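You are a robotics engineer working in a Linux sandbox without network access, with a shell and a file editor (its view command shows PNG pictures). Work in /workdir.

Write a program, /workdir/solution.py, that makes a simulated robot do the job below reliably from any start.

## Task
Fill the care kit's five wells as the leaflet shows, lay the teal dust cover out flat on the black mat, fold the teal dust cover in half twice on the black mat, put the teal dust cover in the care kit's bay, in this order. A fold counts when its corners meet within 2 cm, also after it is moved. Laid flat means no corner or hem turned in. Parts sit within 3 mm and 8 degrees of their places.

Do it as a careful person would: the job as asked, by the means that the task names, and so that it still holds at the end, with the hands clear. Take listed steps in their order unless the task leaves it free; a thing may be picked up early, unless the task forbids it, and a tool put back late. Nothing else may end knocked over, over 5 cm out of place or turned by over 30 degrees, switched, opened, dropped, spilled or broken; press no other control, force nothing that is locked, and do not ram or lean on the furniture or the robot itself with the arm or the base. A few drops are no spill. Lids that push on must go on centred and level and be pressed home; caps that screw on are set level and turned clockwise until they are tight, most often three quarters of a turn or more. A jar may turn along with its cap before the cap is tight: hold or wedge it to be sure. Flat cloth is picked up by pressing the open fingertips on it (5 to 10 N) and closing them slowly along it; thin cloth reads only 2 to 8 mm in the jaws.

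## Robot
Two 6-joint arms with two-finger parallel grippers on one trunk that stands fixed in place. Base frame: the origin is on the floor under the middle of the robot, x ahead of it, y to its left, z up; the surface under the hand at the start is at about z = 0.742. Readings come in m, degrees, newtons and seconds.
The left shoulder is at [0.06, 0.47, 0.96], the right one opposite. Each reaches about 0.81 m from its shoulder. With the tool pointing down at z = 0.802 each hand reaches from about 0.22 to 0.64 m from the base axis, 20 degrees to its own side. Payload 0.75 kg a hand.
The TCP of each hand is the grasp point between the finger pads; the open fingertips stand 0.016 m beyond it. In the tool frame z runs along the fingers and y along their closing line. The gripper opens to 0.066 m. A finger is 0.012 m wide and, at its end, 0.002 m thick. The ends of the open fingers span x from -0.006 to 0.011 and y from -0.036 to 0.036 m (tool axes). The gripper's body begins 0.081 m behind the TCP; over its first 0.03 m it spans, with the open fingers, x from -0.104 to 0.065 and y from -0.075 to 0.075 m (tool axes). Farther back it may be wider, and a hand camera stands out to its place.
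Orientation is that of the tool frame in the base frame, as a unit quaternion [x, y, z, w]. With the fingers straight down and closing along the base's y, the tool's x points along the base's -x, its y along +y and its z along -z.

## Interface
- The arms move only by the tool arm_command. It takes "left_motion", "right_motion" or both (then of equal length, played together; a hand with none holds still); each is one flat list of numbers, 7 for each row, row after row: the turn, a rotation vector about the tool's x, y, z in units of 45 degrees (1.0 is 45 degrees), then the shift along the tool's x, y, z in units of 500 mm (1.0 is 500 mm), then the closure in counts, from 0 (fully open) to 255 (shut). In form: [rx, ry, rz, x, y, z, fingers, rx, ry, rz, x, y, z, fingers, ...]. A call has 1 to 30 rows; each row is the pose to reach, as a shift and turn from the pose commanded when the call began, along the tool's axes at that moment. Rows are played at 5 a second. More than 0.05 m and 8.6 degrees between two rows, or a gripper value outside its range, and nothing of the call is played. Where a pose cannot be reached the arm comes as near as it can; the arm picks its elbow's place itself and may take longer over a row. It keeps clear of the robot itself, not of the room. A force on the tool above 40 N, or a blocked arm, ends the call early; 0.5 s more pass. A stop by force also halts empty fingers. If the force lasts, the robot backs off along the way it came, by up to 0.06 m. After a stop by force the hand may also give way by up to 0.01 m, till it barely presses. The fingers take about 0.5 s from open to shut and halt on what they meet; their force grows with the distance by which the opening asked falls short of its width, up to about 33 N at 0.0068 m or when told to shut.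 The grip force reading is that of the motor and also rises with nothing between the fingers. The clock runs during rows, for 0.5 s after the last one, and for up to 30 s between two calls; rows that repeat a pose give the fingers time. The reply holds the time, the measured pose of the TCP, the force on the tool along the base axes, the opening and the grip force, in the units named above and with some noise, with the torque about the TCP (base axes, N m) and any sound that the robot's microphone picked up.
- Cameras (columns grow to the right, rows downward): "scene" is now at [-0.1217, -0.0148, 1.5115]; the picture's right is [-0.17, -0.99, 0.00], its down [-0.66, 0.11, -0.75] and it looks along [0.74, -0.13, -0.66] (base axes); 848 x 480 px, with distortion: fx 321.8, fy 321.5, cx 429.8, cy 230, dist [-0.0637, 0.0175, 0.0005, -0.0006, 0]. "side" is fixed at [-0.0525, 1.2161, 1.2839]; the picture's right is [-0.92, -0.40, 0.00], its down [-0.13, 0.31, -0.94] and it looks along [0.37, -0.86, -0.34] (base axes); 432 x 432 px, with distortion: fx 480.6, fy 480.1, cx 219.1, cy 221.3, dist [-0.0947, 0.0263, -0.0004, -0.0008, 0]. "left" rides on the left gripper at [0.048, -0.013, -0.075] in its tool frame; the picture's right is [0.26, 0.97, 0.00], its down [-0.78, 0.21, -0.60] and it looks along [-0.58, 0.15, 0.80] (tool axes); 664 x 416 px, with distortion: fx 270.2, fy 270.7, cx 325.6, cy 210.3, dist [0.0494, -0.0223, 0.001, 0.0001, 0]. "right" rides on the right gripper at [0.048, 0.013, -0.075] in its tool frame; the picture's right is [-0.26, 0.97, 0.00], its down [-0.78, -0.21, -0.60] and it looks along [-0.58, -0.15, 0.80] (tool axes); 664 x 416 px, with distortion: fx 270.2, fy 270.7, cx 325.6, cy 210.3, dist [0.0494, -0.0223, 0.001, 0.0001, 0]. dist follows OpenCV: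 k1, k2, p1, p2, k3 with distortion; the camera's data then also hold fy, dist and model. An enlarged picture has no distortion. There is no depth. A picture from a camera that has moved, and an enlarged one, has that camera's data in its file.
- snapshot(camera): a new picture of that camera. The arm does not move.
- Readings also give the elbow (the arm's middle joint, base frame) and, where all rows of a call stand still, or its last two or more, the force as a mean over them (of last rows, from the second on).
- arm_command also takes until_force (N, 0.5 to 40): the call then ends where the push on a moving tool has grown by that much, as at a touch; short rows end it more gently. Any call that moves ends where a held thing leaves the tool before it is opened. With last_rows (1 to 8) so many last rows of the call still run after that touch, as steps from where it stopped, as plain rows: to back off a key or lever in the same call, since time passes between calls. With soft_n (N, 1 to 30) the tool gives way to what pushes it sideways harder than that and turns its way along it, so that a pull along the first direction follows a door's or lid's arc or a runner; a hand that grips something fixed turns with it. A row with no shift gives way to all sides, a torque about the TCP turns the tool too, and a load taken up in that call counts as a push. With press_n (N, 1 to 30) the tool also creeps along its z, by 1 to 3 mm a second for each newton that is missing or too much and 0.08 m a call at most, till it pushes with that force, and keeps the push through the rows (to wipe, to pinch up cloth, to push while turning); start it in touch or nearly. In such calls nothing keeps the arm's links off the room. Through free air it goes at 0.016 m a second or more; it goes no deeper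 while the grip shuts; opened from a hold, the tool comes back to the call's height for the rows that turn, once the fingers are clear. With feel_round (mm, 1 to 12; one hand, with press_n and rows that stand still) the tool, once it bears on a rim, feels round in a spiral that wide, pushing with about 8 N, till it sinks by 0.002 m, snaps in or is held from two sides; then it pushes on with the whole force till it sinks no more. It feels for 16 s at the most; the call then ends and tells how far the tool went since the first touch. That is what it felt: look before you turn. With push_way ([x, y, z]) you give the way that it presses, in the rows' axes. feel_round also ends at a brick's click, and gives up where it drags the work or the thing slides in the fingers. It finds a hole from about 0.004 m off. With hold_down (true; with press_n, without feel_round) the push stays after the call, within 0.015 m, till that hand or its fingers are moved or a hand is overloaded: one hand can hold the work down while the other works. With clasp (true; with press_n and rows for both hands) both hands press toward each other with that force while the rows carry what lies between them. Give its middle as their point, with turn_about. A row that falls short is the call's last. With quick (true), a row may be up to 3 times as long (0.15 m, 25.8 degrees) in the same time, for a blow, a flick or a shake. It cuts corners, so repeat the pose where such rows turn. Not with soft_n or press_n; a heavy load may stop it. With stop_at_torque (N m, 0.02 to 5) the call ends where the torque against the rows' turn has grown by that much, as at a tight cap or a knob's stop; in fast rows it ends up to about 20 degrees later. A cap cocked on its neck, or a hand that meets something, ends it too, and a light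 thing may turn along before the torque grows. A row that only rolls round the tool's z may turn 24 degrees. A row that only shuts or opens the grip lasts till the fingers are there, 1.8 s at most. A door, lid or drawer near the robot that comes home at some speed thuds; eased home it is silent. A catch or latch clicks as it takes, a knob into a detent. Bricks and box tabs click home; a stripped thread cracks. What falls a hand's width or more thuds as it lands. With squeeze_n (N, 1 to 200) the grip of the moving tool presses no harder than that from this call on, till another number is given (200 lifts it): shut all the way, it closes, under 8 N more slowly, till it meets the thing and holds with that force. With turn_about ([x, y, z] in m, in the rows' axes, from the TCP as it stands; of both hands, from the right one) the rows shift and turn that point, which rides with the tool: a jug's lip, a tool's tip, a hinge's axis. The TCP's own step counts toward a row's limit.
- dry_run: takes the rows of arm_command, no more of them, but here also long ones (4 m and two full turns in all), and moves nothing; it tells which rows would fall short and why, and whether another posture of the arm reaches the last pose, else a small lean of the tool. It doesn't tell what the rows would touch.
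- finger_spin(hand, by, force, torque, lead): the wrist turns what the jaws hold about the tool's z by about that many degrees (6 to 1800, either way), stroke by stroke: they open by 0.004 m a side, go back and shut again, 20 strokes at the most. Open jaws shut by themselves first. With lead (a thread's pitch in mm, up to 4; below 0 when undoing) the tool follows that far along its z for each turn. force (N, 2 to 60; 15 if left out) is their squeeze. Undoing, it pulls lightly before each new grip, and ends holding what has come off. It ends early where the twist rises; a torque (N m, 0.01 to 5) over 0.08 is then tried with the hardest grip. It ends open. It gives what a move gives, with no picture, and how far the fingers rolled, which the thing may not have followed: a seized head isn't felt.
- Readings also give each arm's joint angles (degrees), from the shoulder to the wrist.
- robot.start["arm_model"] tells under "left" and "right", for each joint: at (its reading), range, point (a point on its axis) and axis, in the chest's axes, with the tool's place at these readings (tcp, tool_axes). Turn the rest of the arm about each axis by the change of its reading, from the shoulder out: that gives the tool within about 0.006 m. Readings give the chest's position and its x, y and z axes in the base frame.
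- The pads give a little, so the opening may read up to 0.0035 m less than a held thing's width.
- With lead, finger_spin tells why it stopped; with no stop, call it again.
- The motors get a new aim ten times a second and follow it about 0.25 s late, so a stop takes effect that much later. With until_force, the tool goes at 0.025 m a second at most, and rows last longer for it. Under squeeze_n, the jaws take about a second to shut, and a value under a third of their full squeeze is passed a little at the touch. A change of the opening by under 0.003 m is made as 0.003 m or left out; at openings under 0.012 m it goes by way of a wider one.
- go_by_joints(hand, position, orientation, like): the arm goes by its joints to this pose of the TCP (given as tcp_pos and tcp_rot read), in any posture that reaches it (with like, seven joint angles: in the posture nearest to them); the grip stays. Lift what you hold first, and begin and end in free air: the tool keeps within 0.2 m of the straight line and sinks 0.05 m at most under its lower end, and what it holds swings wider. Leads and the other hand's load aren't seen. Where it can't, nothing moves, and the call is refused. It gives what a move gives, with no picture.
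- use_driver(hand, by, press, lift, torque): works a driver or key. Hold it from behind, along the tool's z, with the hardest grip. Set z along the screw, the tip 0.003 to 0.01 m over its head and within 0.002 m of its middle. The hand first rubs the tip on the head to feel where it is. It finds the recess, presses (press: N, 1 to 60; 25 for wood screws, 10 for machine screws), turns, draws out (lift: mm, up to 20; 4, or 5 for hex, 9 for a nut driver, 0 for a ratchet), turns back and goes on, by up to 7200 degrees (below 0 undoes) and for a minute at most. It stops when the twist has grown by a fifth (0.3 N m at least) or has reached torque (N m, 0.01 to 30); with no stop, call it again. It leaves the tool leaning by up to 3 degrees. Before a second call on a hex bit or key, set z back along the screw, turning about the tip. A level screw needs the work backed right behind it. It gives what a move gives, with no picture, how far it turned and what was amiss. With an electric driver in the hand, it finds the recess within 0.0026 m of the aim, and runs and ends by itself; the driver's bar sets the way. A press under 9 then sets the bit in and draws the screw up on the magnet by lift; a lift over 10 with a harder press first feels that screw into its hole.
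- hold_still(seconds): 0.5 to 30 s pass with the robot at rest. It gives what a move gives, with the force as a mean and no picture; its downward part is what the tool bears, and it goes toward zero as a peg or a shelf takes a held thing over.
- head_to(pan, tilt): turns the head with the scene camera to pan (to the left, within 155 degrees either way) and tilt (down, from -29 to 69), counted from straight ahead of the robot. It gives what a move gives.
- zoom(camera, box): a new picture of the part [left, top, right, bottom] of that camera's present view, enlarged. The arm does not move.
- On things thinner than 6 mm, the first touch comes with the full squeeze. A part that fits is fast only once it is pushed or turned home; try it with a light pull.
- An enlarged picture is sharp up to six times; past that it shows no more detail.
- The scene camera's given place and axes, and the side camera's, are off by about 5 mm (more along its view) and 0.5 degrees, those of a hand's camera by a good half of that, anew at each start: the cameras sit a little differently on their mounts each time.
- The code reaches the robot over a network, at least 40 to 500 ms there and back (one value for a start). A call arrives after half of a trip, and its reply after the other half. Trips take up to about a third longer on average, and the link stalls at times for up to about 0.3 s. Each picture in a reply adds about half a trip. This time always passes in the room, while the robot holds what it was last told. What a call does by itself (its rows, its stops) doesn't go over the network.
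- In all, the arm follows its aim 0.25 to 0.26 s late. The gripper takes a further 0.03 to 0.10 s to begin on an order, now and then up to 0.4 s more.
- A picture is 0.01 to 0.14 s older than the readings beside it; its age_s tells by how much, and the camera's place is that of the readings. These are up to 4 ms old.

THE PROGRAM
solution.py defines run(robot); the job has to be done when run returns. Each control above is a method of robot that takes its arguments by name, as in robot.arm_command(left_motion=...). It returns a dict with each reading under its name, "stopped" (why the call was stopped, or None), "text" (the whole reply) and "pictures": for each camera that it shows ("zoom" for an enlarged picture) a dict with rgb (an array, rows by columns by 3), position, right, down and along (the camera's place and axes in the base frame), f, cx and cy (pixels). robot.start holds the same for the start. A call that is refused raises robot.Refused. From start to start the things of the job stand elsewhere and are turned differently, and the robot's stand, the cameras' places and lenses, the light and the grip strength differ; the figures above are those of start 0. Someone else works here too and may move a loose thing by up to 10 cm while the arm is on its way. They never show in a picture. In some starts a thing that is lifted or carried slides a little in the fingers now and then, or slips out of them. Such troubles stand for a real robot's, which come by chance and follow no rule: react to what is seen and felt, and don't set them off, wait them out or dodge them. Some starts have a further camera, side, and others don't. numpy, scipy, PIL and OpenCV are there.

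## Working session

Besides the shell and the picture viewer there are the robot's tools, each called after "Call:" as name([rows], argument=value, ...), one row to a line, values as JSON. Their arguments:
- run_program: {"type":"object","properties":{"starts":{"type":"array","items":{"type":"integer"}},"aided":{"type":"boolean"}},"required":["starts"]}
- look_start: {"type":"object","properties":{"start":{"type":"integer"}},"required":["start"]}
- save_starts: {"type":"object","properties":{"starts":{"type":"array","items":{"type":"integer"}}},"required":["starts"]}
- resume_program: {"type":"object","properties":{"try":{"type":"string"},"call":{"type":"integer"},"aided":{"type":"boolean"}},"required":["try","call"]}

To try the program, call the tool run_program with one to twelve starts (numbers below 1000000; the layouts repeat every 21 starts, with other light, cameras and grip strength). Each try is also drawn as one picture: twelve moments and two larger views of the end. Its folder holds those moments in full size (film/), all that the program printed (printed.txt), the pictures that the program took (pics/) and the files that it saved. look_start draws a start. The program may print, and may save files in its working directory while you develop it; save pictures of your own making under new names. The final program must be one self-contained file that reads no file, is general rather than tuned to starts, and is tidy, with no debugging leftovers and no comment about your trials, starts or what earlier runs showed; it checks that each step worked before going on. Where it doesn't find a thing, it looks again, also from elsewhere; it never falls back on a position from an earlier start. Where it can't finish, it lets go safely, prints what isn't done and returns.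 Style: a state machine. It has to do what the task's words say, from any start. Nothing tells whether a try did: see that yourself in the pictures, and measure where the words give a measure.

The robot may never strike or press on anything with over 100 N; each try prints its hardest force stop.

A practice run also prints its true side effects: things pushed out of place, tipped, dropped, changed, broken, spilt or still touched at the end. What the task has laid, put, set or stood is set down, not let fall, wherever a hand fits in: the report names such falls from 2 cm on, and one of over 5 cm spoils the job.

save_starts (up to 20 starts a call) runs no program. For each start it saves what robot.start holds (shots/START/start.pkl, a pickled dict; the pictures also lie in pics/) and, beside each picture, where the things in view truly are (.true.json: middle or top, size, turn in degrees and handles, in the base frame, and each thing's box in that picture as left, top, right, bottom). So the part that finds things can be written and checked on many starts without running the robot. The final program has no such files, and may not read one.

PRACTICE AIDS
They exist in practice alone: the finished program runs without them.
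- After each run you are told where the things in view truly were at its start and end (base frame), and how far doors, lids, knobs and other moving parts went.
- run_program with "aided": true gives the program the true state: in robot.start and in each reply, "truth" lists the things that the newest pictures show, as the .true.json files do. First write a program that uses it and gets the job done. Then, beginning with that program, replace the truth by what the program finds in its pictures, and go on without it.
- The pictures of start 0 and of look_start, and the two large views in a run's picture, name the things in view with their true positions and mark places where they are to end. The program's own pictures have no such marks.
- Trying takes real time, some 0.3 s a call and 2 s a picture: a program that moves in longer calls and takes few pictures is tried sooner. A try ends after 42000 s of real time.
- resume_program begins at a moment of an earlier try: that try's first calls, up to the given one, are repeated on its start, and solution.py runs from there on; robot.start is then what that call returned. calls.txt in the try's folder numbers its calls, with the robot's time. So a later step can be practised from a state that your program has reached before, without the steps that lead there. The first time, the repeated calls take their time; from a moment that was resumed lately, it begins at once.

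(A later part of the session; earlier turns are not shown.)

```bash
cd /workdir/dev; cat p3_survey.py p4_plan.py p6_cloth.py
```

```text
# ---------------------------------------------------------------- the mat, and calibration against it

class Mat:
    """The black mat: its middle and turn fix the frame in which all else is measured."""

    def __init__(self, centre, turn):
        self.centre, self.turn = np.array(centre, float), turn
        self.axes = np.array([way(turn), way(turn + 90)])

    def place(self, local):
        return self.centre + np.asarray(local, float) @ self.axes

    def local(self, xy):
        return (np.asarray(xy, float)[..., :2] - self.centre) @ self.axes.T

    def outline(self, grow=0.0):
        return self.place((MAT_HALF + grow) * [[-1, -1], [1, -1], [1, 1], [-1, 1]])

    def rim(self, step=0.012):
        """Points along the straight parts of the edges, and the outward way at each."""
        points, outward = [], []
        for axis, sign in itertools.product((0, 1), (-1, 1)):
            reach = MAT_HALF[1 - axis] - 0.025
            for along in np.arange(-reach, reach, step):
                points.append(np.roll([sign * MAT_HALF[axis], along], axis))
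                outward.append(np.roll([sign, 0], axis))
        return at(self.place(points), MAT_Z), at(np.array(outward) @ self.axes, 0.0)


def finger_shade(camera, margin=0.004):
    """Mask of the pixels of a hand camera's picture that its own fingers may cover."""
    arm_axes = camera.axes @ camera.mount[0].T
    arm_pos = camera.pos - arm_axes @ camera.mount[1]
    mask = np.zeros(camera.rgb.shape[:2], np.uint8)
    for side in (-1, 1):
        for near, far in zip(np.linspace(0.016 + margin, -0.055, 9), np.linspace(0.016 + margin, -0.055, 9)[1:]):
            corners = [[0.003 + sx * (0.006 + margin + 0.25 * (0.016 - z)),
                        side * (camera.opening / 2 + (0.003 + margin + 0.45 * (0.016 - z) if outer else -margin)), z]
                       for z in (near, far) for sx in (-1, 1) for outer in (0, 1)]
            pixels = np.clip(camera.pixel(arm_pos + np.array(corners) @ arm_axes.T), -2000, 2000)
            cv2.fillConvexPoly(mask, cv2.convexHull(pixels.astype(np.int32)), 1)
    return mask > 0


def brightness(camera):
    """The picture's brightness, as a share of the table's; pixels behind the fingers are NaN."""
    value = cv2.GaussianBlur(camera.light().mean(2), (0, 0), 0.6)
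    if hasattr(camera, "mount"):
        value[finger_shade(camera)] = np.nan
    return value / np.nanpercentile(value, 95)


def find_rim(camera, value, points, outward, reach):
    """Where the step from dark mat to light table lies near each rim point: (point numbers, pixels)."""
    pixels = camera.pixel(points)
    across = unit(normal_of(camera.pixel(points + 0.001 * cross(outward, UP)) - pixels))
    across *= np.sign(((camera.pixel(points + 0.001 * outward) - pixels) * across).sum(1))[:, None]
    steps = np.arange(-reach - 3, reach + 3.01, 0.5)
    profiles = sample(value, pixels[:, None] + steps[:, None] * across[:, None])
    inside, outside = profiles[:, :-12], profiles[:, 12:]
    with np.errstate(invalid="ignore"):
        rise = np.where((inside < 0.3) & (outside > 0.4) & (outside > 3 * inside), outside - inside, 0.0)
    numbers, found = [], []
    for i in np.flatnonzero((rise.max(1) > 0) & camera.shows(points, -reach)):
        k = int(np.argmax(rise[i] > 0.8 * rise[i].max()))
        k += int(np.argmax(rise[i, k:k + 6]))
        part = profiles[i, k:k + 13]
        if np.isnan(part).any():
            continue
        middle = (part[0] + part[-1]) / 2
        j = int(np.argmax(part > middle))
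        numbers.append(i)
        found.append(pixels[i] + across[i] * (steps[k + j - 1] + 0.5 * (middle - part[j - 1]) / (part[j] - part[j - 1])))
    return np.array(numbers, int), np.array(found).reshape(-1, 2)


def rim_misfit(axes, pos, points, outward, rays):
    """Angles by which the rays, given in the camera's axes, miss the mat's edges."""
    faces_camera = ((pos - points) * outward).sum(1) > 0
    edge = points - np.outer(faces_camera, UP) * (MAT_Z - TABLE_Z)
    return (unit(cross(edge - pos, cross(outward, UP))) * (rays @ axes.T)).sum(1)


def find_mat(camera):
    """The dark rectangle of the mat's size with light table all round it, or None."""
    grid = Grid([0.1, -0.9], [1.0, 0.9], 0.004)
    plan = grid.view(camera, MAT_Z, camera.light().mean(2))
    plan = np.clip(plan / np.percentile(plan, 90), 0, 1)
    best = 0.3, None
    for turn in range(-24, 25, 2):
        probe, patch = Mat([0, 0], turn), Grid([-0.3, -0.34], [0.302, 0.342], grid.cell)
        inner = patch.fill(probe.outline(-0.004)) & ~patch.fill(probe.outline(-0.03))
        outer = patch.fill(probe.outline(0.016)) & ~patch.fill(probe.outline(0.004))
        score = cv2.filter2D(plan, -1, (outer / outer.sum() - inner / inner.sum()).astype(np.float32),
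                             borderType=cv2.BORDER_CONSTANT)
        if score.max() > best[0]:
            best = score.max(), Mat(grid.place(np.unravel_index(score.argmax(), score.shape)), turn)
    return best[1]


def fit_head(camera, mat):
    """Height, pitch and roll of the head camera and the mat's place, from the mat's edges: (camera, mat) or None."""
    def state(x):
        return camera.placed(rot([x[0], x[1], 0]) @ camera.axes, camera.pos + x[2] * UP), Mat(x[3:5], x[5])

    def misfit(x):
        seen, guess = state(x)
        points, outward = guess.rim(0.005)
        return rim_misfit(seen.axes, seen.pos, points[numbers], outward[numbers], rays) * camera.focal[0]

    value, x = brightness(camera), np.r_[0, 0, 0, mat.centre, mat.turn]
    for reach, scale in ((30, 3.0), (8, 1.0), (3, 0.3)):
        seen, guess = state(x)
        numbers, pixels = find_rim(seen, value, *guess.rim(0.005), reach)
        if len(numbers) < 180:
            return None
        rays = camera.local_ray(pixels)
        result = least_squares(misfit, x, loss="cauchy", f_scale=scale, x_scale=[0.01] * 5 + [1])
        x = result.x
    return state(x) if np.median(abs(result.fun)) < 0.4 and abs(x[2]) < 0.03 else None


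def lookouts(arm, mat, count, seed):
    """Varied poses over the mat from which the hand camera sees much of its rim, in a short order."""
    random, points = np.random.default_rng(seed), mat.rim(0.03)[0]
    mount = np.array([[0.26, 0.97, 0], [-0.78, 0.21, -0.6], [-0.58, 0.15, 0.8]]).T
    mount = mount * np.outer([1, SIDE[arm.name], 1], [SIDE[arm.name], 1, 1])
    options = []
    while len(options) < 12 * count:
        pos = np.array([random.uniform(0.24, 0.46), mat.centre[1] + random.uniform(-0.3, 0.3), random.uniform(0.92, 1.1)])
        axes = attitude(arm.bearing(pos), random.uniform(-12, 35), random.uniform(-22, 22))
        axes = axes @ rot(UP * math.radians(random.uniform(-70, 70)))
        local = (points - pos - axes @ [0.048, 0, -0.075]) @ axes @ mount
        seen = (abs(local[:, 0]) < 1.1 * local[:, 2]) & (local[:, 1] > -0.72 * local[:, 2]) & (local[:, 1] < 0.3 * local[:, 2])
        if seen.mean() > 0.25 and 0.3 < arm.stretch(pos, axes) < 0.585 and SIDE[arm.name] * pos[1] > -0.1:
            q = arm.posture(pos, axes)
            if q is not None:
                options.append((q, (pos, axes)))
    spread = np.array([q for q, _ in options])
    spread = (spread - spread.mean(0)) / spread.std(0)
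    chosen = [int(length(spread).argmax())]
    while len(chosen) < count:
        chosen.append(int(length(spread[:, None] - spread[chosen]).min(1).argmax()))
    tour, q = [], arm.q
    while chosen:
        nearest = min(chosen, key=lambda i: abs(options[i][0] - q).max())
        chosen.remove(nearest)
        q = options[nearest][0]
        tour.append(options[nearest])
    return tour


def fit_arm(arm, mat, cameras):
    """Sets the arm's fit so that the mat's edges fall right in all these pictures; returns the misfit in pixels."""
    points, outward = mat.rim()
    values = [brightness(camera) for camera in cameras]

    def misfit(fit):
        parts = [rim_misfit(*arm.camera_pose(camera.q, camera.mount, fit), points[numbers], outward[numbers], rays)
                 * camera.focal[0] for camera, numbers, rays in sights]
        return np.concatenate(parts)

    def weighted(fit):
        miss = misfit(fit)
        robust = np.sign(miss) * scale * np.sqrt(np.log1p((miss / scale) ** 2))
        return np.r_[robust, 0.5 * scale * (fit - arm.FIT_MEAN) / arm.FIT_SPREAD]

    fit = arm.FIT_MEAN.copy()
    for reach, scale in ((40, 8.0), (20, 3.0), (8, 1.0), (3, 0.4)):
        sights = []
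        for camera, value in zip(cameras, values):
            numbers, pixels = find_rim(camera.placed(*arm.camera_pose(camera.q, camera.mount, fit)), value,
                                       points, outward, reach)
            sights.append((camera, numbers, camera.local_ray(pixels)))
        if sum(len(numbers) for _, numbers, _ in sights) < 20 * len(cameras):
            return math.inf
        fit = least_squares(weighted, fit, x_scale=arm.FIT_SPREAD, max_nfev=10, ftol=1e-4).x
    arm.fit = fit
    return float(np.percentile(abs(misfit(fit)), 75))


# ---------------------------------------------------------------- keeping clear of things

def box_points(low, high, step=0.025):
    """Points on the faces of a box."""
    axes = [np.linspace(a, b, max(2, round((b - a) / step) + 1)) for a, b in zip(low, high)]
    points = np.stack(np.meshgrid(*axes), -1).reshape(-1, 3)
    return points[(np.isclose(points, low) | np.isclose(points, high)).any(1)]


HAND_BOXES = np.array([[[-0.104, -0.075, -0.13], [0.065, 0.075, -0.081]],  # gripper body
                       [[0.034, -0.028, -0.09], [0.063, 0.028, -0.06]],  # hand camera
                       [[-0.04, -0.04, -0.24], [0.04, 0.04, -0.13]]])  # wrist
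BODY_POINTS = np.vstack([box_points(*box) for box in HAND_BOXES])


def finger_points(opening):
    depth = np.array([0.0, 0.008, 0.018, 0.03, 0.045, 0.06, 0.08])
    return np.vstack([np.c_[TIP[0] + sx * (0.006 + 0.2 * depth),
                            sy * (opening / 2 + outer * (0.003 + 0.4 * depth)), TIP[2] - depth]
                      for sx in (-1, 0, 1) for sy in (-1, 1) for outer in (0, 1)])


class Block:
    """Something that stands on the table: a rounded rectangle in plan, up to a height."""

    def __init__(self, centre, top, radius=0.0, half=(0.0, 0.0), turn=0.0):
        self.centre, self.top, self.radius, self.half = np.array(centre[:2], float), top, radius, np.array(half, float)
        self.axes = np.array([way(turn), way(turn + 90)])

    def aside(self, xy):
        """Distance in plan."""
        return length(np.maximum(abs((xy[..., :2] - self.centre) @ self.axes.T) - self.half, 0)) - self.radius

    def gap(self, points):
        aside, above = self.aside(points), points[..., 2] - self.top
        return np.hypot(np.maximum(aside, 0), np.maximum(above, 0)) + np.minimum(np.maximum(aside, above), 0)


def least_gap(blocks, points):
    return min((float(block.gap(points).min()) for block in blocks), default=1.0)


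def hand_gap(pose, opening, blocks):
    """The least distance from the hand to the blocks, and from all of it but the fingers to the mat."""
    body = pose[0] + BODY_POINTS @ pose[1].T
    fingers = pose[0] + finger_points(opening) @ pose[1].T
    return min(body[:, 2].min() - MAT_Z, least_gap(blocks, np.vstack([body, fingers])))


def forearm_gap(arm, q, blocks):
    points = arm.true_chain(q)[2]
    line = np.linspace(points[2], points[4], 8)
    return min(line[:, 2].min() - MAT_Z, least_gap(blocks, line)) - 0.045


def between_hands(first, second, opening=0.03):
    """The least distance between two hands."""
    if length(first[0] - second[0]) > 0.55:
        return 0.1
    gaps = []
    for one, two in ((first, second), (second, first)):
        local = (one[0] + np.vstack([BODY_POINTS, finger_points(opening)]) @ one[1].T - two[0]) @ two[1]
        for low, high in HAND_BOXES:
            gaps.append(length(np.maximum(np.maximum(low - local, local - high), 0)).min())
    return min(min(gaps), length(first[0] - second[0]) - opening - 0.02)


def leaned(arm, tip, axes, stretch=0.575):
    """The pose with the fingers' ends at tip, its axes swung away from the shoulder just enough to reach there."""
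    pivot = at(-normal_of(way(arm.bearing(tip))), 0.0)
    poses = [tip_pose(tip, rot(pivot * math.radians(swing)) @ axes) for swing in range(0, 112, 2)]
    stretches = np.array([arm.stretch(*pose) for pose in poses])
    return poses[int(np.argmax(stretches <= max(stretch, stretches.min())))]


def lifted(arm, pose, z):
    """The pose, raised to at least this height of the fingers' ends."""
    tip = pose[0] + pose[1] @ TIP
    return leaned(arm, at(tip, z), pose[1], max(0.585, arm.stretch(*pose))) if tip[2] < z else pose


def travel(rig, goals, blocks, opening=None, floor=0.9):
    """Takes empty hands up, across and down to their goal poses."""
    for name in goals:
        arm = rig[name]
        if arm.adrift:
            rig.move({name: [lifted(arm, arm.pose, floor)]})
            rig.jump(name, arm.q)
    best = None
    for height in (floor, floor + 0.07, floor + 0.15):
        try:
            rise = rig.trace({name: [lifted(rig[name], rig[name].pose, height)] for name in goals}, 0.2, 38)
            above = {name: rig[name].posture(*lifted(rig[name], goal, height)) for name, goal in goals.items()}
            if any(q is None for q in above.values()):
                continue
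            descent = rig.trace({name: [goal] for name, goal in goals.items()}, 0.18, 38, above)
        except Trouble:
            continue
        rows = 1 + int(max(np.max(abs(above[name] - rise[name][-1]) / np.radians([4.5, 5, 7, 8, 8, 8])) for name in goals))
        across = {name: np.linspace(rise[name][-1], above[name], rows + 1) for name in goals}
        gap = 1.0
        for k in range(0, rows + 1, 2):
            poses = {name: rig[name].true_chain(across[name][k] if name in goals else rig[name].q)[:2] for name in HANDS}
            gap = min([gap, between_hands(*poses.values())] + [hand_gap(poses[name], 0.05, blocks) for name in goals])
        if best is None or gap > best[0]:
            best = gap, {name: rise[name][:-1] + list(across[name]) + descent[name][1:] for name in goals}
        if gap > 0.025:
            break
    if best is None or best[0] < 0.005:
        raise Trouble("there is no clear way for the hand")
    if not rig.follow(best[1], opening):
        raise Trouble(f"the hand was stopped on its way: {rig.stopped}")


# ---------------------------------------------------------------- seeing the cloth

CLOTH = np.array([0.30, 0.44])  # along x and y, once it is laid out
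CLOTH_Z = MAT_Z + 0.0012

Tip = collections.namedtuple("Tip", "point inward angle clutter")


def teal(camera):
    """Mask of the cloth's colour."""
    red, green, blue = cv2.split(cv2.GaussianBlur(camera.rgb.astype(np.float32), (0, 0), 0.8))
    cyan = np.minimum(green, blue)
    return (cyan - red > 0.24 * cyan + 4) & (abs(green - blue) < 0.55 * (np.maximum(green, blue) - red))


def dark_lines(camera, mask):
    """The thin shadows that hems and folds throw on the cloth below them, from 0 to 1."""
    value = cv2.GaussianBlur(np.log(camera.rgb[..., 1:].astype(np.float32).mean(2) + 3), (0, 0), 1.0)
    xx, yy, xy = (cv2.Sobel(value, -1, dx, dy, ksize=3) / 4 for dx, dy in ((2, 0), (0, 2), (1, 1)))
    ridge = (xx + yy) / 2 + np.hypot((xx - yy) / 2, xy)
    within = cv2.erode(mask.astype(np.uint8), np.ones((5, 5), np.uint8)) > 0
    grain = max(float(np.median(ridge[within])), 0.002) if within.any() else 1.0
    return cv2.dilate(np.clip(ridge / (3 * grain) - 1, 0, 1) * within, np.ones((3, 3), np.uint8))


class Outline:
    """The cloth's silhouette and the lines within it, laid onto the mat's plane."""

    def __init__(self, camera, contour, z):
        self.cut_off = bool(((contour < 2) | (contour > camera.size - 3)).any())
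        points = camera.ground(ndimage.gaussian_filter1d(contour, 1.0, axis=0, mode="wrap"), z)[:, :2]
        if cv2.contourArea(points.astype(np.float32), True) < 0:
            points = points[::-1]
        closed = np.vstack([points, points[:1]])
        run = np.r_[0, np.cumsum(length(np.diff(closed, axis=0)))]
        marks = np.arange(0, run[-1], 0.001)
        self.points = np.c_[np.interp(marks, run, closed[:, 0]), np.interp(marks, run, closed[:, 1])]
        self.area = cv2.contourArea(points.astype(np.float32))
        self.grid = Grid(points.min(0) - 0.06, points.max(0) + 0.06, 0.001)
        self.mask = self.grid.fill(points)
        self.centre = self.grid.xy[self.mask].mean(0)
        self.depth = self.grid.cell * (ndimage.distance_transform_edt(self.mask) - ndimage.distance_transform_edt(~self.mask))
        seen = cv2.fillPoly(np.zeros(camera.rgb.shape[:2], np.uint8), [contour.astype(np.int32)], 1)
        self.lines = self.grid.view(camera, z, dark_lines(camera, seen))
        self.tips = self.find_tips()

    def inside(self, xy):
        """How far inside the silhouette these points lie; below zero outside."""
        return self.grid.read(self.depth, xy, -0.06, 1)

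    def find_tips(self):
        """The places where the silhouette comes to a point."""
        def opening_angle(reach):
            ahead, behind = (np.roll(self.points, k, 0) - self.points for k in (-reach, reach))
            angle = np.arctan2((normal_of(ahead) * behind).sum(1), (ahead * behind).sum(1)) % (2 * np.pi)
            return np.degrees(angle), unit(unit(ahead) + unit(behind))

        wide, inward = opening_angle(25)
        angle = 0.6 * wide + 0.4 * opening_angle(8)[0]
        tips = []
        for i in np.flatnonzero((angle == ndimage.minimum_filter1d(angle, 51, mode="wrap")) & (angle < 150)):
            near = self.mask & (length(self.grid.xy - self.points[i]) < 0.035)
            tips.append(Tip(self.points[i], inward[i], angle[i], float(self.lines[near].mean()) if near.any() else 1.0))
        return tips

    def hem_between(self, start, end):
        """The likeliest hem from one point to another: the share of it that shows, and its length."""
        along, offsets = np.linspace(start, end, int(length(end - start) / 0.004)), np.arange(-0.06, 0.0601, 0.002)
        step = length(along[1] - along[0])
        places = along[:, None] + offsets[:, None] * normal_of(unit(end - start))
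        shows = np.maximum(self.grid.read(self.lines, places, 0.0, 1), abs(self.inside(places)) < 0.003)
        moves = np.arange(-2, 3)
        detour = 2 * (np.hypot(1, moves * 0.002 / step) - 1)
        cost, origins = abs(offsets) * 1000, []
        for row in shows[1:]:
            options = np.array([np.roll(np.r_[cost, [1e3] * 2], move)[:-2] for move in moves]) + detour[:, None]
            origins.append(moves[options.argmin(0)])
            cost = options.min(0) + 1 - row
        path = [int(np.argmin(cost + abs(offsets) * 1000))]
        for origin in reversed(origins):
            path.append(path[-1] - origin[path[-1]])
        path = np.array(path[::-1])
        rise = np.diff(ndimage.gaussian_filter1d(offsets[path], 2, mode="nearest"))
        return float(shows[np.arange(len(path)), path].mean()), float(np.hypot(step, rise).sum())

    def long_hems(self):
        """Pairs of tips that look like the ends of a long hem, as (doubt, left tip, right tip), best first."""
        found = []
        for one, two in itertools.combinations([tip for tip in self.tips if tip.angle < 135], 2):
            if CLOTH[1] - 0.09 < length(one.point - two.point) < CLOTH[1] + 0.025:
                share, span = self.hem_between(one.point, two.point)
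                ends = sum(2 * tip.clutter + max(0.0, tip.angle - 100) / 100 for tip in (one, two))
                far_side = (one.point[0] + two.point[0]) / 2 > self.centre[0] + 0.02
                doubt = 4 * (1 - share) + 20 * max(0.0, abs(span - CLOTH[1] + 0.005) - 0.01) + ends + 0.3 * far_side
                found.append((doubt, *sorted((one, two), key=lambda tip: -tip.point[1])))
        return sorted(found, key=lambda hem: hem[0])

    def box(self):
        """Corners of the tightest rectangle: near left, far left, far right, near right."""
        corners = cv2.boxPoints(cv2.minAreaRect(self.points.astype(np.float32))).astype(float)
        return corners[[np.argmax(corners @ way(direction)) for direction in (135, 45, -45, -135)]]

    def corners(self):
        """The silhouette's outermost points toward the corners of its box."""
        box = self.box()
        outward = unit(box - np.roll(box, 1, 0)) + unit(box - np.roll(box, -1, 0))
        return self.points[np.argmax(self.points @ outward.T, 0)]

    def tip_at(self, point):
        near = self.grid.xy[self.mask & (length(self.grid.xy - point) < 0.035)]
        return Tip(point, unit(near.mean(0) - point), 360 * len(near) * self.grid.cell ** 2 / (math.pi * 0.035 ** 2), 0.0)

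    def bite(self, spot, jaw_way, widest):
        """Middle and opening of jaws that close through the spot: astride the cloth, or else across its nearer edge."""
        steps, direction = np.arange(-0.06, 0.0601, 0.001), way(jaw_way)
        lines = spot + steps[:, None, None] * direction + np.array([[-0.006], [0.0], [0.006]]) * normal_of(direction)
        free = (self.inside(lines) < 0).all(1)
        low, high = max(steps[free & (steps < 0)], default=-0.06), min(steps[free & (steps > 0)], default=0.06)
        if high - low < 0.052:
            return spot + direction * (low + high) / 2, min(high - low + 0.018, 0.064)
        edge, sign = (low, 1) if -low < high else (high, -1)
        return spot + direction * (edge + sign * (widest / 2 - 0.007)), widest


def find_cloth(camera, z=CLOTH_Z):
    mask = cv2.morphologyEx(teal(camera).astype(np.uint8), cv2.MORPH_OPEN, np.ones((2, 2), np.uint8))
    mask = cv2.morphologyEx(mask, cv2.MORPH_CLOSE, np.ones((3, 3), np.uint8))
    contours = [c[:, 0].astype(float) for c in cv2.findContours(mask, cv2.RETR_EXTERNAL, cv2.CHAIN_APPROX_NONE)[0]
                if len(c) > 20]
    contours = [c for c in contours if (camera.ray(c)[:, 2] < -0.2).all() and camera.ground(c, z)[:, 0].min() < 0.8]
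    if not contours:
        return None
    outline = Outline(camera, max(contours, key=lambda c: cv2.contourArea(c.astype(np.float32))), z)
    return outline if outline.area > 0.003 else None
```

```bash
cd /workdir/dev; cat p7_pinch.py p8_job.py
```

```text
# ---------------------------------------------------------------- handling the cloth

STIFFNESS = np.array([340.0, 340.0, 340.0, 100.0, 100.0, 100.0])  # N m a radian, for each joint
PRESS = 4.0
LAYER = 0.002


class Slip(Trouble):
    """What a hand held has left it."""


class Pinch:
    """Where and how a hand pinches cloth.

    layers counts the cloth under the finger on the tool's -y and +y side; still is the side (-1 or 1) whose
    finger stays put while the other sweeps, or 0 if both move.
    """

    def __init__(self, point, azimuth, tilt, opening, layers, still=0, cost=0.0):
        self.point, self.azimuth, self.tilt, self.opening = np.array(point[:2], float), azimuth, tilt, opening
        self.layers, self.still, self.cost = layers, still, cost
        self.base = MAT_Z

    def pose(self, rise=0.0, opening=None):
        """The tool's pose once the jaws have closed to this opening."""
        opening = max(self.opening if opening is None else opening, 2 * LAYER * max(self.layers))
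        low, high = (max(LAYER * count - 0.001, 0.0006) for count in self.layers)
        bank = float(np.clip((high - low) / opening, -0.12, 0.12))
        centre = self.point + self.still * way(self.azimuth + 90) * (self.opening - opening) / 2
        level = (low + high) / 2 + self.still * (high - low - bank * opening) / 2
        level += 0.005 * abs(math.sin(math.radians(self.tilt)))
        return tip_pose(at(centre, self.base + level + rise), attitude(self.azimuth, self.tilt, math.degrees(bank)))


def azimuth_of(axes):
    return heading(axes[:, 1]) - 90


def upright(arm, tip, azimuth):
    """The pose with the fingers' ends at tip, as upright as the reach and as near the azimuth as the wrist allows."""
    bearing = arm.bearing(tip)
    return leaned(arm, np.asarray(tip, float), attitude(bearing + np.clip(wrap(azimuth - bearing), -120, 120)))


def pinch_options(arm, point, jaw_way, opening, layers, still, blocks, cost=0.0):
    """The ways, best first, in which the arm can pinch with jaws that close along jaw_way."""
    options = []
    for flip in (1, -1):
        azimuth = jaw_way - 90 * flip
        swing = wrap(azimuth - arm.bearing(point))
        for tilt in (-40, -34, -28, -20, -10, 0, 10, 20, 28, 34, 40) if abs(swing) < 145 else ():
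            plan = Pinch(point, azimuth, tilt, opening, layers[::flip], still * flip)
            stretch = [arm.stretch(*plan.pose(0.0, width)) for width in (opening, 0.0)]
            plan.cost = cost + (tilt / 25) ** 2 + (swing / 80) ** 2 + max(0, max(stretch) - 0.57) * 80
            if min(stretch) > 0.24 and max(stretch) < 0.588:
                options.append(plan)
    for plan in sorted(options, key=lambda plan: plan.cost):
        if hand_gap(plan.pose(), opening, blocks) > 0.005:
            q = arm.posture(*plan.pose())
            if q is not None and abs(q[5]) < 2.6 and abs(q[4]) > 0.3 and forearm_gap(arm, q, blocks) > 0.01:
                yield plan


def plan_pinch(arm, outline, spot, jaw_way, blocks, weight=1.0):
    """The best way for this arm to pinch the cloth at the spot, with jaws closing about along jaw_way; or None."""
    plans = []
    for off in sorted(range(-60, 61, 10), key=abs):
        cost = weight * (off / 20) ** 2
        if all(cost < plan.cost for plan in plans):
            point, opening = outline.bite(spot, jaw_way + off, 0.056)
            layers = (outline.inside(point + np.outer([-1, 1], way(jaw_way + off)) * opening / 2) > 0).astype(int)
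            plans += itertools.islice(pinch_options(arm, point, jaw_way + off, opening, layers, layers[1] - layers[0],
                                                    blocks, cost), 1)
    return min(plans, key=lambda plan: plan.cost, default=None)


def plan_tip_pinch(arm, outline, tip, blocks):
    """A pinch astride a pointed tip, or across the edge of a blunt one."""
    pointed = tip.angle < 118
    spot = tip.point + tip.inward * (0.022 if tip.angle < 85 else 0.016)
    return plan_pinch(arm, outline, spot, heading(tip.inward) + 90 * pointed, blocks, weight=1.0 if pointed else 0.3)


def holds(arm):
    return arm.grip > 250 and arm.opening > 0.0003


def pressed(rig, postures, openings, forces):
    """Rows that follow the postures while the jaws change and the fingertips press down with these forces."""
    tracks = {}
    for name, track in postures.items():
        tracks[name] = rig.aims(name, track, openings.get(name))
        for row, q, force in zip(tracks[name], track[1:], np.linspace(*forces, len(track))[1:]):
            pos, _, points, ways = rig[name].chain(q)
            row[:6] -= force * Arm.jacobian(pos, points, ways)[2] / STIFFNESS
    return tracks


def touch_down(rig, poses, force):
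    """Lowers the fingertips to these poses and presses; returns the postures at which they touch."""
    descent = rig.trace({name: [pose] for name, pose in poses.items()}, 0.035, 36)
    tracks = pressed(rig, descent, {}, (0.0, 0.0))
    for name, track in tracks.items():
        pos, _, points, ways = rig[name].chain(descent[name][-1])
        track.append(track[-1] - np.r_[force * Arm.jacobian(pos, points, ways)[2] / STIFFNESS, 0])
    rig.send(tracks)
    return {name: track[-1] for name, track in descent.items()}


def pinch(rig, plans, blocks):
    """Presses the open fingertips down, closes them slowly and lifts a little; returns the hands that hold cloth."""
    travel(rig, {name: plan.pose(0.035) for name, plan in plans.items()}, blocks,
           {name: plan.opening for name, plan in plans.items()})
    hook("hover", rig, plans)
    postures = {name: [q] for name, q in touch_down(rig, {name: plan.pose() for name, plan in plans.items()}, PRESS).items()}
    hook("down", rig, plans)
    for share in np.linspace(1, 0, 17)[1:]:
        for name, plan in plans.items():
            q = rig[name].solve(*plan.pose(0.0, share * plan.opening), postures[name][-1])
            postures[name].append(postures[name][-1] if q is None else q)
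    tracks = pressed(rig, postures, dict.fromkeys(plans, 0.0), (PRESS, 0.5 * PRESS))
    while tracks and not rig.send(tracks):
        done = max(int(min(np.interp(-rig[name].opening, [-plan.opening, 0], [0, 16]) for name, plan in plans.items())),
                   20 - len(next(iter(tracks.values()))))
        tracks = {name: track[done - 16:] for name, track in tracks.items()} if done < 16 else None
    hook("shut", rig, plans)
    rig.jaws(plans, 0.0)
    for _ in range(3):
        if rig.move({name: [plan.pose(0.035, 0.0)] for name, plan in plans.items()}, speed=0.05, opening=0.0):
            break
    hook("lift", rig, plans)
    return [name for name in plans if holds(rig[name])]


def carry(rig, paths, speed=0.13):
    """Moves hands that hold something, and goes on after a stop as long as they still hold it."""
    postures = rig.trace(paths, speed, 36)
    for _ in range(4):
        arrived = rig.follow(postures)
        if not all(holds(rig[name]) for name in paths):
            raise Slip("the load slipped out of the fingers")
        if arrived:
            return
        done = int(np.argmin(sum(length(np.array(track) - rig[name].q) for name, track in postures.items())))
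        postures = {name: [rig[name].q] + track[min(done + 1, len(track) - 1):] for name, track in postures.items()}
    raise Trouble(f"the hand keeps being stopped: {rig.stopped}")


def let_go(rig, aways, opening=0.03):
    """Opens the jaws, each toward the given direction while its other finger stays put, and lifts them clear."""
    starts = {}
    for name, away in aways.items():
        axes = rig[name].pose[1]
        shift = axes[:, 1] * float(np.clip(3 * (at(away, 0.0) @ axes[:, 1]), -1, 1)) * opening / 2
        starts[name] = rig[name].tip + at(shift, max(shift[2], 0.0) + 0.001), axes
    rig.move({name: [leaned(rig[name], tip, axes, 0.588)] for name, (tip, axes) in starts.items()}, 0.02, opening=opening)
    rig.move({name: [leaned(rig[name], tip + at(aways[name] * out, up), axes, 0.588) for out, up in ((0.004, 0.025), (0.01, 0.06))]
              for name, (tip, axes) in starts.items()}, speed=0.08, opening=opening)

# ---------------------------------------------------------------- the job

class Job:
    def __init__(self, robot):
        self.rig = Rig(robot)
        self.mat = None
        self.blocks = []
        self.holder = None
        self.lays = 0
        self.cloth = None
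        self.missed = []

    def rest_pose(self, name):
        arm = self.rig[name]
        bearing = SIDE[name] * 30
        return at(arm.shoulder[:2] + 0.28 * way(bearing), 1.06), attitude(bearing)

    def survey(self):
        rig = self.rig
        for name in HANDS:
            rig.jump(name, rig[name].posture(*self.rest_pose(name)))
        for pan, tilt in ((0, 48), (-15, 44), (15, 44), (0, 56)):
            rig.turn_head(pan, tilt)
            mat = find_mat(rig.look("scene"))
            if mat is None:
                continue
            camera = rig.enlarge(at(mat.outline(0.04), MAT_Z))
            fitted = fit_head(camera, mat)
            if fitted is not None:
                true, self.mat = fitted
                rig.head_turn, rig.head_shift = camera.axes.T @ true.axes, (true.pos - camera.pos) @ camera.axes
                rig.head = rig.head.placed(true.axes, true.pos)
                return "calibrate"
        raise Trouble("the black mat is not in sight")

    def calibrate(self):
        rig = self.rig
        for name in HANDS:
            arm, cameras = rig[name], []
            for attempt in range(3):
                for q, _ in lookouts(arm, self.mat, 10 if attempt == 0 else 6, attempt):
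                    rig.jump(name, q)
                    cameras.append(rig.look(name))
                misfit = fit_arm(arm, self.mat, cameras)
                if misfit < 0.5:
                    break
            else:
                raise Trouble(f"the {name} arm could not be calibrated")
            print(f"{name} arm calibrated to {misfit:.2f} px")
            rig.jump(name, arm.posture(*self.rest_pose(name)))
        return "find_kit"


    def park(self, names=HANDS):
        away = [name for name in names if length(self.rig[name].pose[0] - self.rest_pose(name)[0]) > 0.04]
        if away:
            travel(self.rig, {name: self.rest_pose(name) for name in away}, self.blocks)

    # ------------------------------------------------------------ spreading the cloth

    def see_cloth(self, tag):
        for grow in ((0.04, 0.08), (0.2, 0.45)):
            camera = self.rig.enlarge(at(self.mat.place((MAT_HALF + grow) * [[-1, -1], [1, -1], [1, 1], [-1, 1]]), MAT_Z))
            self.cloth = find_cloth(camera)
            hook("see", self, camera, tag)
            if self.cloth is not None and (self.holder or not self.cloth.cut_off):
                break
        if self.cloth is None:
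            raise Trouble("the dust cover is not in sight")
        return self.cloth

    def lies_flat(self, cloth):
        corners = cloth.corners()
        sides = length(corners - np.roll(corners, -1, 0)) - np.tile(CLOTH, 2)
        print("flat?", round(cloth.area / CLOTH.prod(), 3), sides.round(3), abs(self.mat.local(corners)).max(0).round(3))
        return cloth.area > 0.95 * CLOTH.prod() and abs(sides).max() < 0.02 and (abs(self.mat.local(corners)) < MAT_HALF).all()

    def inspect(self):
        self.holder = None
        self.park()
        cloth = self.see_cloth("inspect")
        if self.lies_flat(cloth):
            print("the dust cover lies flat")
            return "fold_once"
        hems = cloth.long_hems()
        print("hems", [round(hem[0], 2) for hem in hems])
        for doubt, *tips in hems:
            if doubt < 1.5 and self.lays < 4:
                pinches = self.plan_pair(cloth, tips)
                if pinches:
                    self.lays += 1
                    return "lay_flat" if self.take(pinches) else "inspect"
        self.lays = 0
        return "pick_up"

    def plan_pair(self, cloth, tips):
        """Pinches for the left and the right hand at these two tips, or None."""
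        pinches = {}
        for name, tip in zip(HANDS, tips):
            pinches[name] = plan_tip_pinch(self.rig[name], cloth, tip, self.blocks)
        if None in pinches.values():
            return None
        gap = between_hands(*(plan.pose() for plan in pinches.values()))
        return pinches if gap > 0.02 else None

    def take(self, pinches):
        """Pinches the cloth; unless every hand gets hold of it, they all put it down again."""
        if len(pinch(self.rig, pinches, self.blocks)) == len(pinches):
            self.missed = []
            return True
        print("a pinch missed the dust cover")
        self.missed += [plan.point for plan in pinches.values()]
        self.put_down(pinches)
        return False

    def put_down(self, names):
        rig = self.rig
        held = [name for name in names if holds(rig[name])]
        if held:
            rig.move({name: [leaned(rig[name], at(rig[name].tip, MAT_Z + 0.012), rig[name].pose[1], 0.585)] for name in held}, 0.1)
        let_go(rig, dict.fromkeys(names, np.zeros(2)))

    def pick_up(self):
        """Takes the tip that looks most like a corner."""
        cloth, options = self.cloth, []
        for tip, name in itertools.product(cloth.tips, HANDS):
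            plan = plan_tip_pinch(self.rig[name], cloth, tip, self.blocks)
            if plan:
                missed = sum(length(point - plan.point) < 0.03 for point in self.missed)
                options.append((max(tip.angle, 100) / 20 + 10 * tip.clutter + 0.3 * plan.cost + missed, name, plan))
        if not options:
            raise Trouble("no hand can pinch the dust cover where it lies")
        _, name, plan = min(options, key=lambda option: option[0])
        if not self.take({name: plan}):
            return "inspect"
        self.holder = name
        return "trail"

    def trail(self):
        """Lets the cloth hang from one hand and trails it over the mat: what hung lowest is a corner."""
        rig, name = self.rig, self.holder
        arm, side, middle = rig[name], SIDE[name], self.mat.centre
        spot, direction = np.array([middle[0] - 0.1, np.clip(-0.16 * side, middle[1] - 0.17, middle[1] + 0.17)]), way(72 * side)
        azimuth, tip = azimuth_of(arm.pose[1]), arm.tip
        carry(rig, {name: [upright(arm, tip + 0.12 * UP, azimuth), upright(arm, at((tip[:2] + spot) / 2, 1.1), azimuth),
                           upright(arm, at(spot, 1.27), arm.bearing(spot))]}, 0.18)
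        rig.wait(1.0)
        carry(rig, {name: [upright(arm, at(spot + direction * out, z), arm.bearing(spot))
                           for out, z in ((0.1, 1.2), (0.22, 1.09), (0.33, 0.99), (0.44, 0.95))]})
        self.direction = direction
        return "take_tail"

    def tail_of(self, cloth):
        tip = min(cloth.tips, key=lambda tip: tip.point @ self.direction)
        outermost = cloth.points[np.argmin(cloth.points @ self.direction)]
        return tip if (tip.point - outermost) @ self.direction < 0.015 else cloth.tip_at(outermost)

    def take_tail(self):
        rig, name, other = self.rig, self.holder, OTHER[self.holder]
        cloth = self.see_cloth("tail")
        tail = self.tail_of(cloth)
        reach = length(at(tail.point, MAT_Z) - rig[name].tip)
        print("tail", tail, "reach", reach)
        if reach > 0.455:
            for _ in range(3):
                plan = plan_tip_pinch(rig[other], cloth, tail, self.blocks)
                if plan is None:
                    break
                if pinch(rig, {other: plan}, self.blocks):
                    return "lay_diagonal"
                let_go(rig, {other: -self.direction})
                self.park([other])
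                cloth = self.see_cloth("tail")
                tail = self.tail_of(cloth)
        self.heap(tail.point + self.direction * min(0.28, 0.7 * reach))
        for _ in range(3):
            self.park()
            cloth = self.see_cloth("tail2")
            tail = self.tail_of(cloth)
            plans = [(plan_tip_pinch(rig[hand], cloth, tail, self.blocks), hand) for hand in HANDS]
            plans = sorted((option for option in plans if option[0]), key=lambda option: option[0].cost)
            if not plans:
                break
            if self.take({plans[0][1]: plans[0][0]}):
                self.holder = plans[0][1]
                return "trail"
        return "inspect"

    def heap(self, place):
        """Sets what the holding hand has down on the mat."""
        name, self.holder = self.holder, None
        arm = self.rig[name]
        place = self.mat.place(np.clip(self.mat.local(place), 0.07 - MAT_HALF, MAT_HALF - 0.07))
        carry(self.rig, {name: [upright(arm, at(place, MAT_Z + 0.04), azimuth_of(arm.pose[1]))]}, 0.16)
        let_go(self.rig, {name: np.zeros(2)}, 0.04)

    def carry_pair(self, steps, azimuths, speed=0.13):
        """Both hands, level with each other, through steps of (x, y, z, distance between them)."""
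        carry(self.rig, {name: [upright(self.rig[name], [x, y + SIDE[name] * apart / 2, z], azimuths[name])
                                for x, y, z, apart in steps] for name in HANDS}, speed)

    def lay_diagonal(self):
        """Held by two opposite corners, the cloth lands as two triangles, with a long hem on top."""
        rig, (x, y) = self.rig, self.mat.centre + [0, 0.02]
        azimuths = {name: -45 * SIDE[name] for name in HANDS}
        middle = (rig["left"].tip + rig["right"].tip) / 2
        self.carry_pair([(x - 0.06, (middle[1] + y) / 2, 1.0, 0.38), (x - 0.12, y, 1.05, 0.44), (x - 0.2, y, 1.03, 0.475)], azimuths)
        rig.wait(0.7)
        self.carry_pair([(x - 0.19, y, 0.99, 0.475), (x + 0.04, y, 0.78, 0.475), (x + 0.09, y, 0.76, 0.475),
                         (x + 0.1, y, 0.752, 0.475)], azimuths, 0.11)
        let_go(rig, {name: way(45 * SIDE[name]) for name in HANDS})
        return "inspect"

    def lay_flat(self):
        """Held by the ends of a long hem, the cloth hangs open and is drawn out over the mat."""
        rig, (x, y) = self.rig, self.mat.centre - [0, 0.015 * np.sign(self.mat.centre[1]) - 0.005]
        between = rig["left"].tip - rig["right"].tip
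        azimuths = {name: azimuth_of(rig[name].pose[1]) + 90 - heading(between) for name in HANDS}
        middle, apart = rig["right"].tip + between / 2, CLOTH[1] - 0.024
        self.carry_pair([(middle[0] / 2 + 0.19, (middle[1] + y) / 2, 0.98, min(length(between), apart)),
                         (x - 0.13, y, 1.09, apart), (x - 0.21, y, 1.07, apart)], azimuths)
        rig.wait(0.7)
        hook("hung", self)
        self.carry_pair([(x - 0.19, y, 1.03, apart), (x + 0.03, y, 0.815, apart), (x + 0.085, y, 0.772, apart),
                         (x + 0.11, y, 0.756, apart + 0.004), (x + 0.118, y, 0.75, apart + 0.006)], azimuths, 0.1)
        let_go(rig, {name: way(30 * SIDE[name]) for name in HANDS})
        return "inspect"

    # ------------------------------------------------------------ folding and stowing

    def fold_path(self, name, plan, goal, height):
        """Poses that take a pinched edge over to the goal without dragging the layer below."""
        span, azimuth = length(goal - plan.point), azimuth_of(plan.axes)
        return [upright(self.rig[name], at(plan.point + share * (goal - plan.point), MAT_Z + max(rise * span, height)), azimuth)
                for share, rise in ((0.14, 0.17), (0.4, 0.38), (0.6, 0.38), (0.9, 0.11), (1.0, 0.0))]

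    def fold_once(self):
        """Both hands bring the far corners onto the near ones."""
        rig, cloth = self.rig, self.cloth
        near_left, far_left, far_right, near_right = (cloth.tip_at(corner) for corner in cloth.corners())
        pinches = self.plan_pair(cloth, (far_left, far_right))
        if pinches is None or not self.take(pinches):
            return "inspect"
        goals = {name: tip.point + 0.014 * tip.inward for name, tip in zip(HANDS, (near_left, near_right))}
        carry(rig, {name: self.fold_path(name, pinches[name], goals[name], 0.012) for name in HANDS}, 0.09)
        hook("folded", self, goals)
        let_go(rig, {name: way(180 - 30 * SIDE[name]) for name in HANDS})
        self.park()
        self.see_cloth("fold1")
        return "fold_twice"

    def fold_twice(self):
        """One hand brings the middle of one end of the strip onto the other end."""
        rig, cloth = self.rig, self.cloth
        name = "left" if self.mat.centre[1] > 0 else "right"
        box = cloth.box()
        ends = [box[:2].mean(0), box[2:].mean(0)][::int(SIDE[name])]
        along = unit(ends[1] - ends[0])
        plan = plan_pinch(rig[name], cloth, ends[0] + 0.018 * along, heading(along), self.blocks, 0.044, thickness=0.004)
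        if plan is None or not self.take({name: plan}):
            return None
        goal = ends[1] - 0.015 * along
        carry(rig, {name: self.fold_path(name, plan, goal, 0.016)}, 0.09)
        hook("folded", self, {name: goal})
        let_go(rig, {name: along}, 0.03)
        self.park()
        self.see_cloth("fold2")
        self.direction = along
        return "stow"

    def stow(self):
        """The right hand takes all layers by their free end and draws the packet out in the bay."""
        rig, cloth, arm = self.rig, self.cloth, self.rig["right"]
        box = cloth.box()
        ends = sorted([box[:2].mean(0), box[2:].mean(0)], key=lambda end: -end @ self.direction)
        along = unit(ends[1] - ends[0])
        plan = plan_pinch(arm, cloth, ends[0] + 0.02 * along, heading(along), self.blocks, 0.055, thickness=0.008)
        if plan is None or not self.take({"right": plan}):
            return None
        x, y = self.bay
        azimuth = azimuth_of(plan.axes)
        turned = azimuth + wrap(-heading(along), 180)
        turned += 180 * (wrap(turned - 10) < -90) * (abs(turned + 180 - azimuth) < 120)
        carry(rig, {"right": [upright(arm, at(plan.point + 0.08 * along, 0.86), azimuth),
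                              upright(arm, at(plan.point + 0.16 * along, 1.0), azimuth),
                              upright(arm, [x - 0.04, y + 0.15, 1.02], (azimuth + turned) / 2),
                              upright(arm, [x - 0.1, y, 1.0], turned)]}, 0.11)
        rig.wait(1.0)
        carry(rig, {"right": [upright(arm, [x + ahead, y, z], turned)
                              for ahead, z in ((-0.09, 0.96), (0.06, 0.8), (0.095, 0.772), (0.11, 0.762))]}, 0.09)
        let_go(rig, {"right": np.zeros(2)}, 0.035)
        self.park()
        hook("bay", self)
        return None

    def recover(self):
        """After a slip: sets down what a hand still holds, and looks afresh."""
        held = [name for name in HANDS if holds(self.rig[name])]
        if len(held) == 1:
            self.holder = held[0]
            let_go(self.rig, {OTHER[held[0]]: np.zeros(2)})
            self.park([OTHER[held[0]]])
            return "trail"
        self.put_down(HANDS)
        return "inspect"
```

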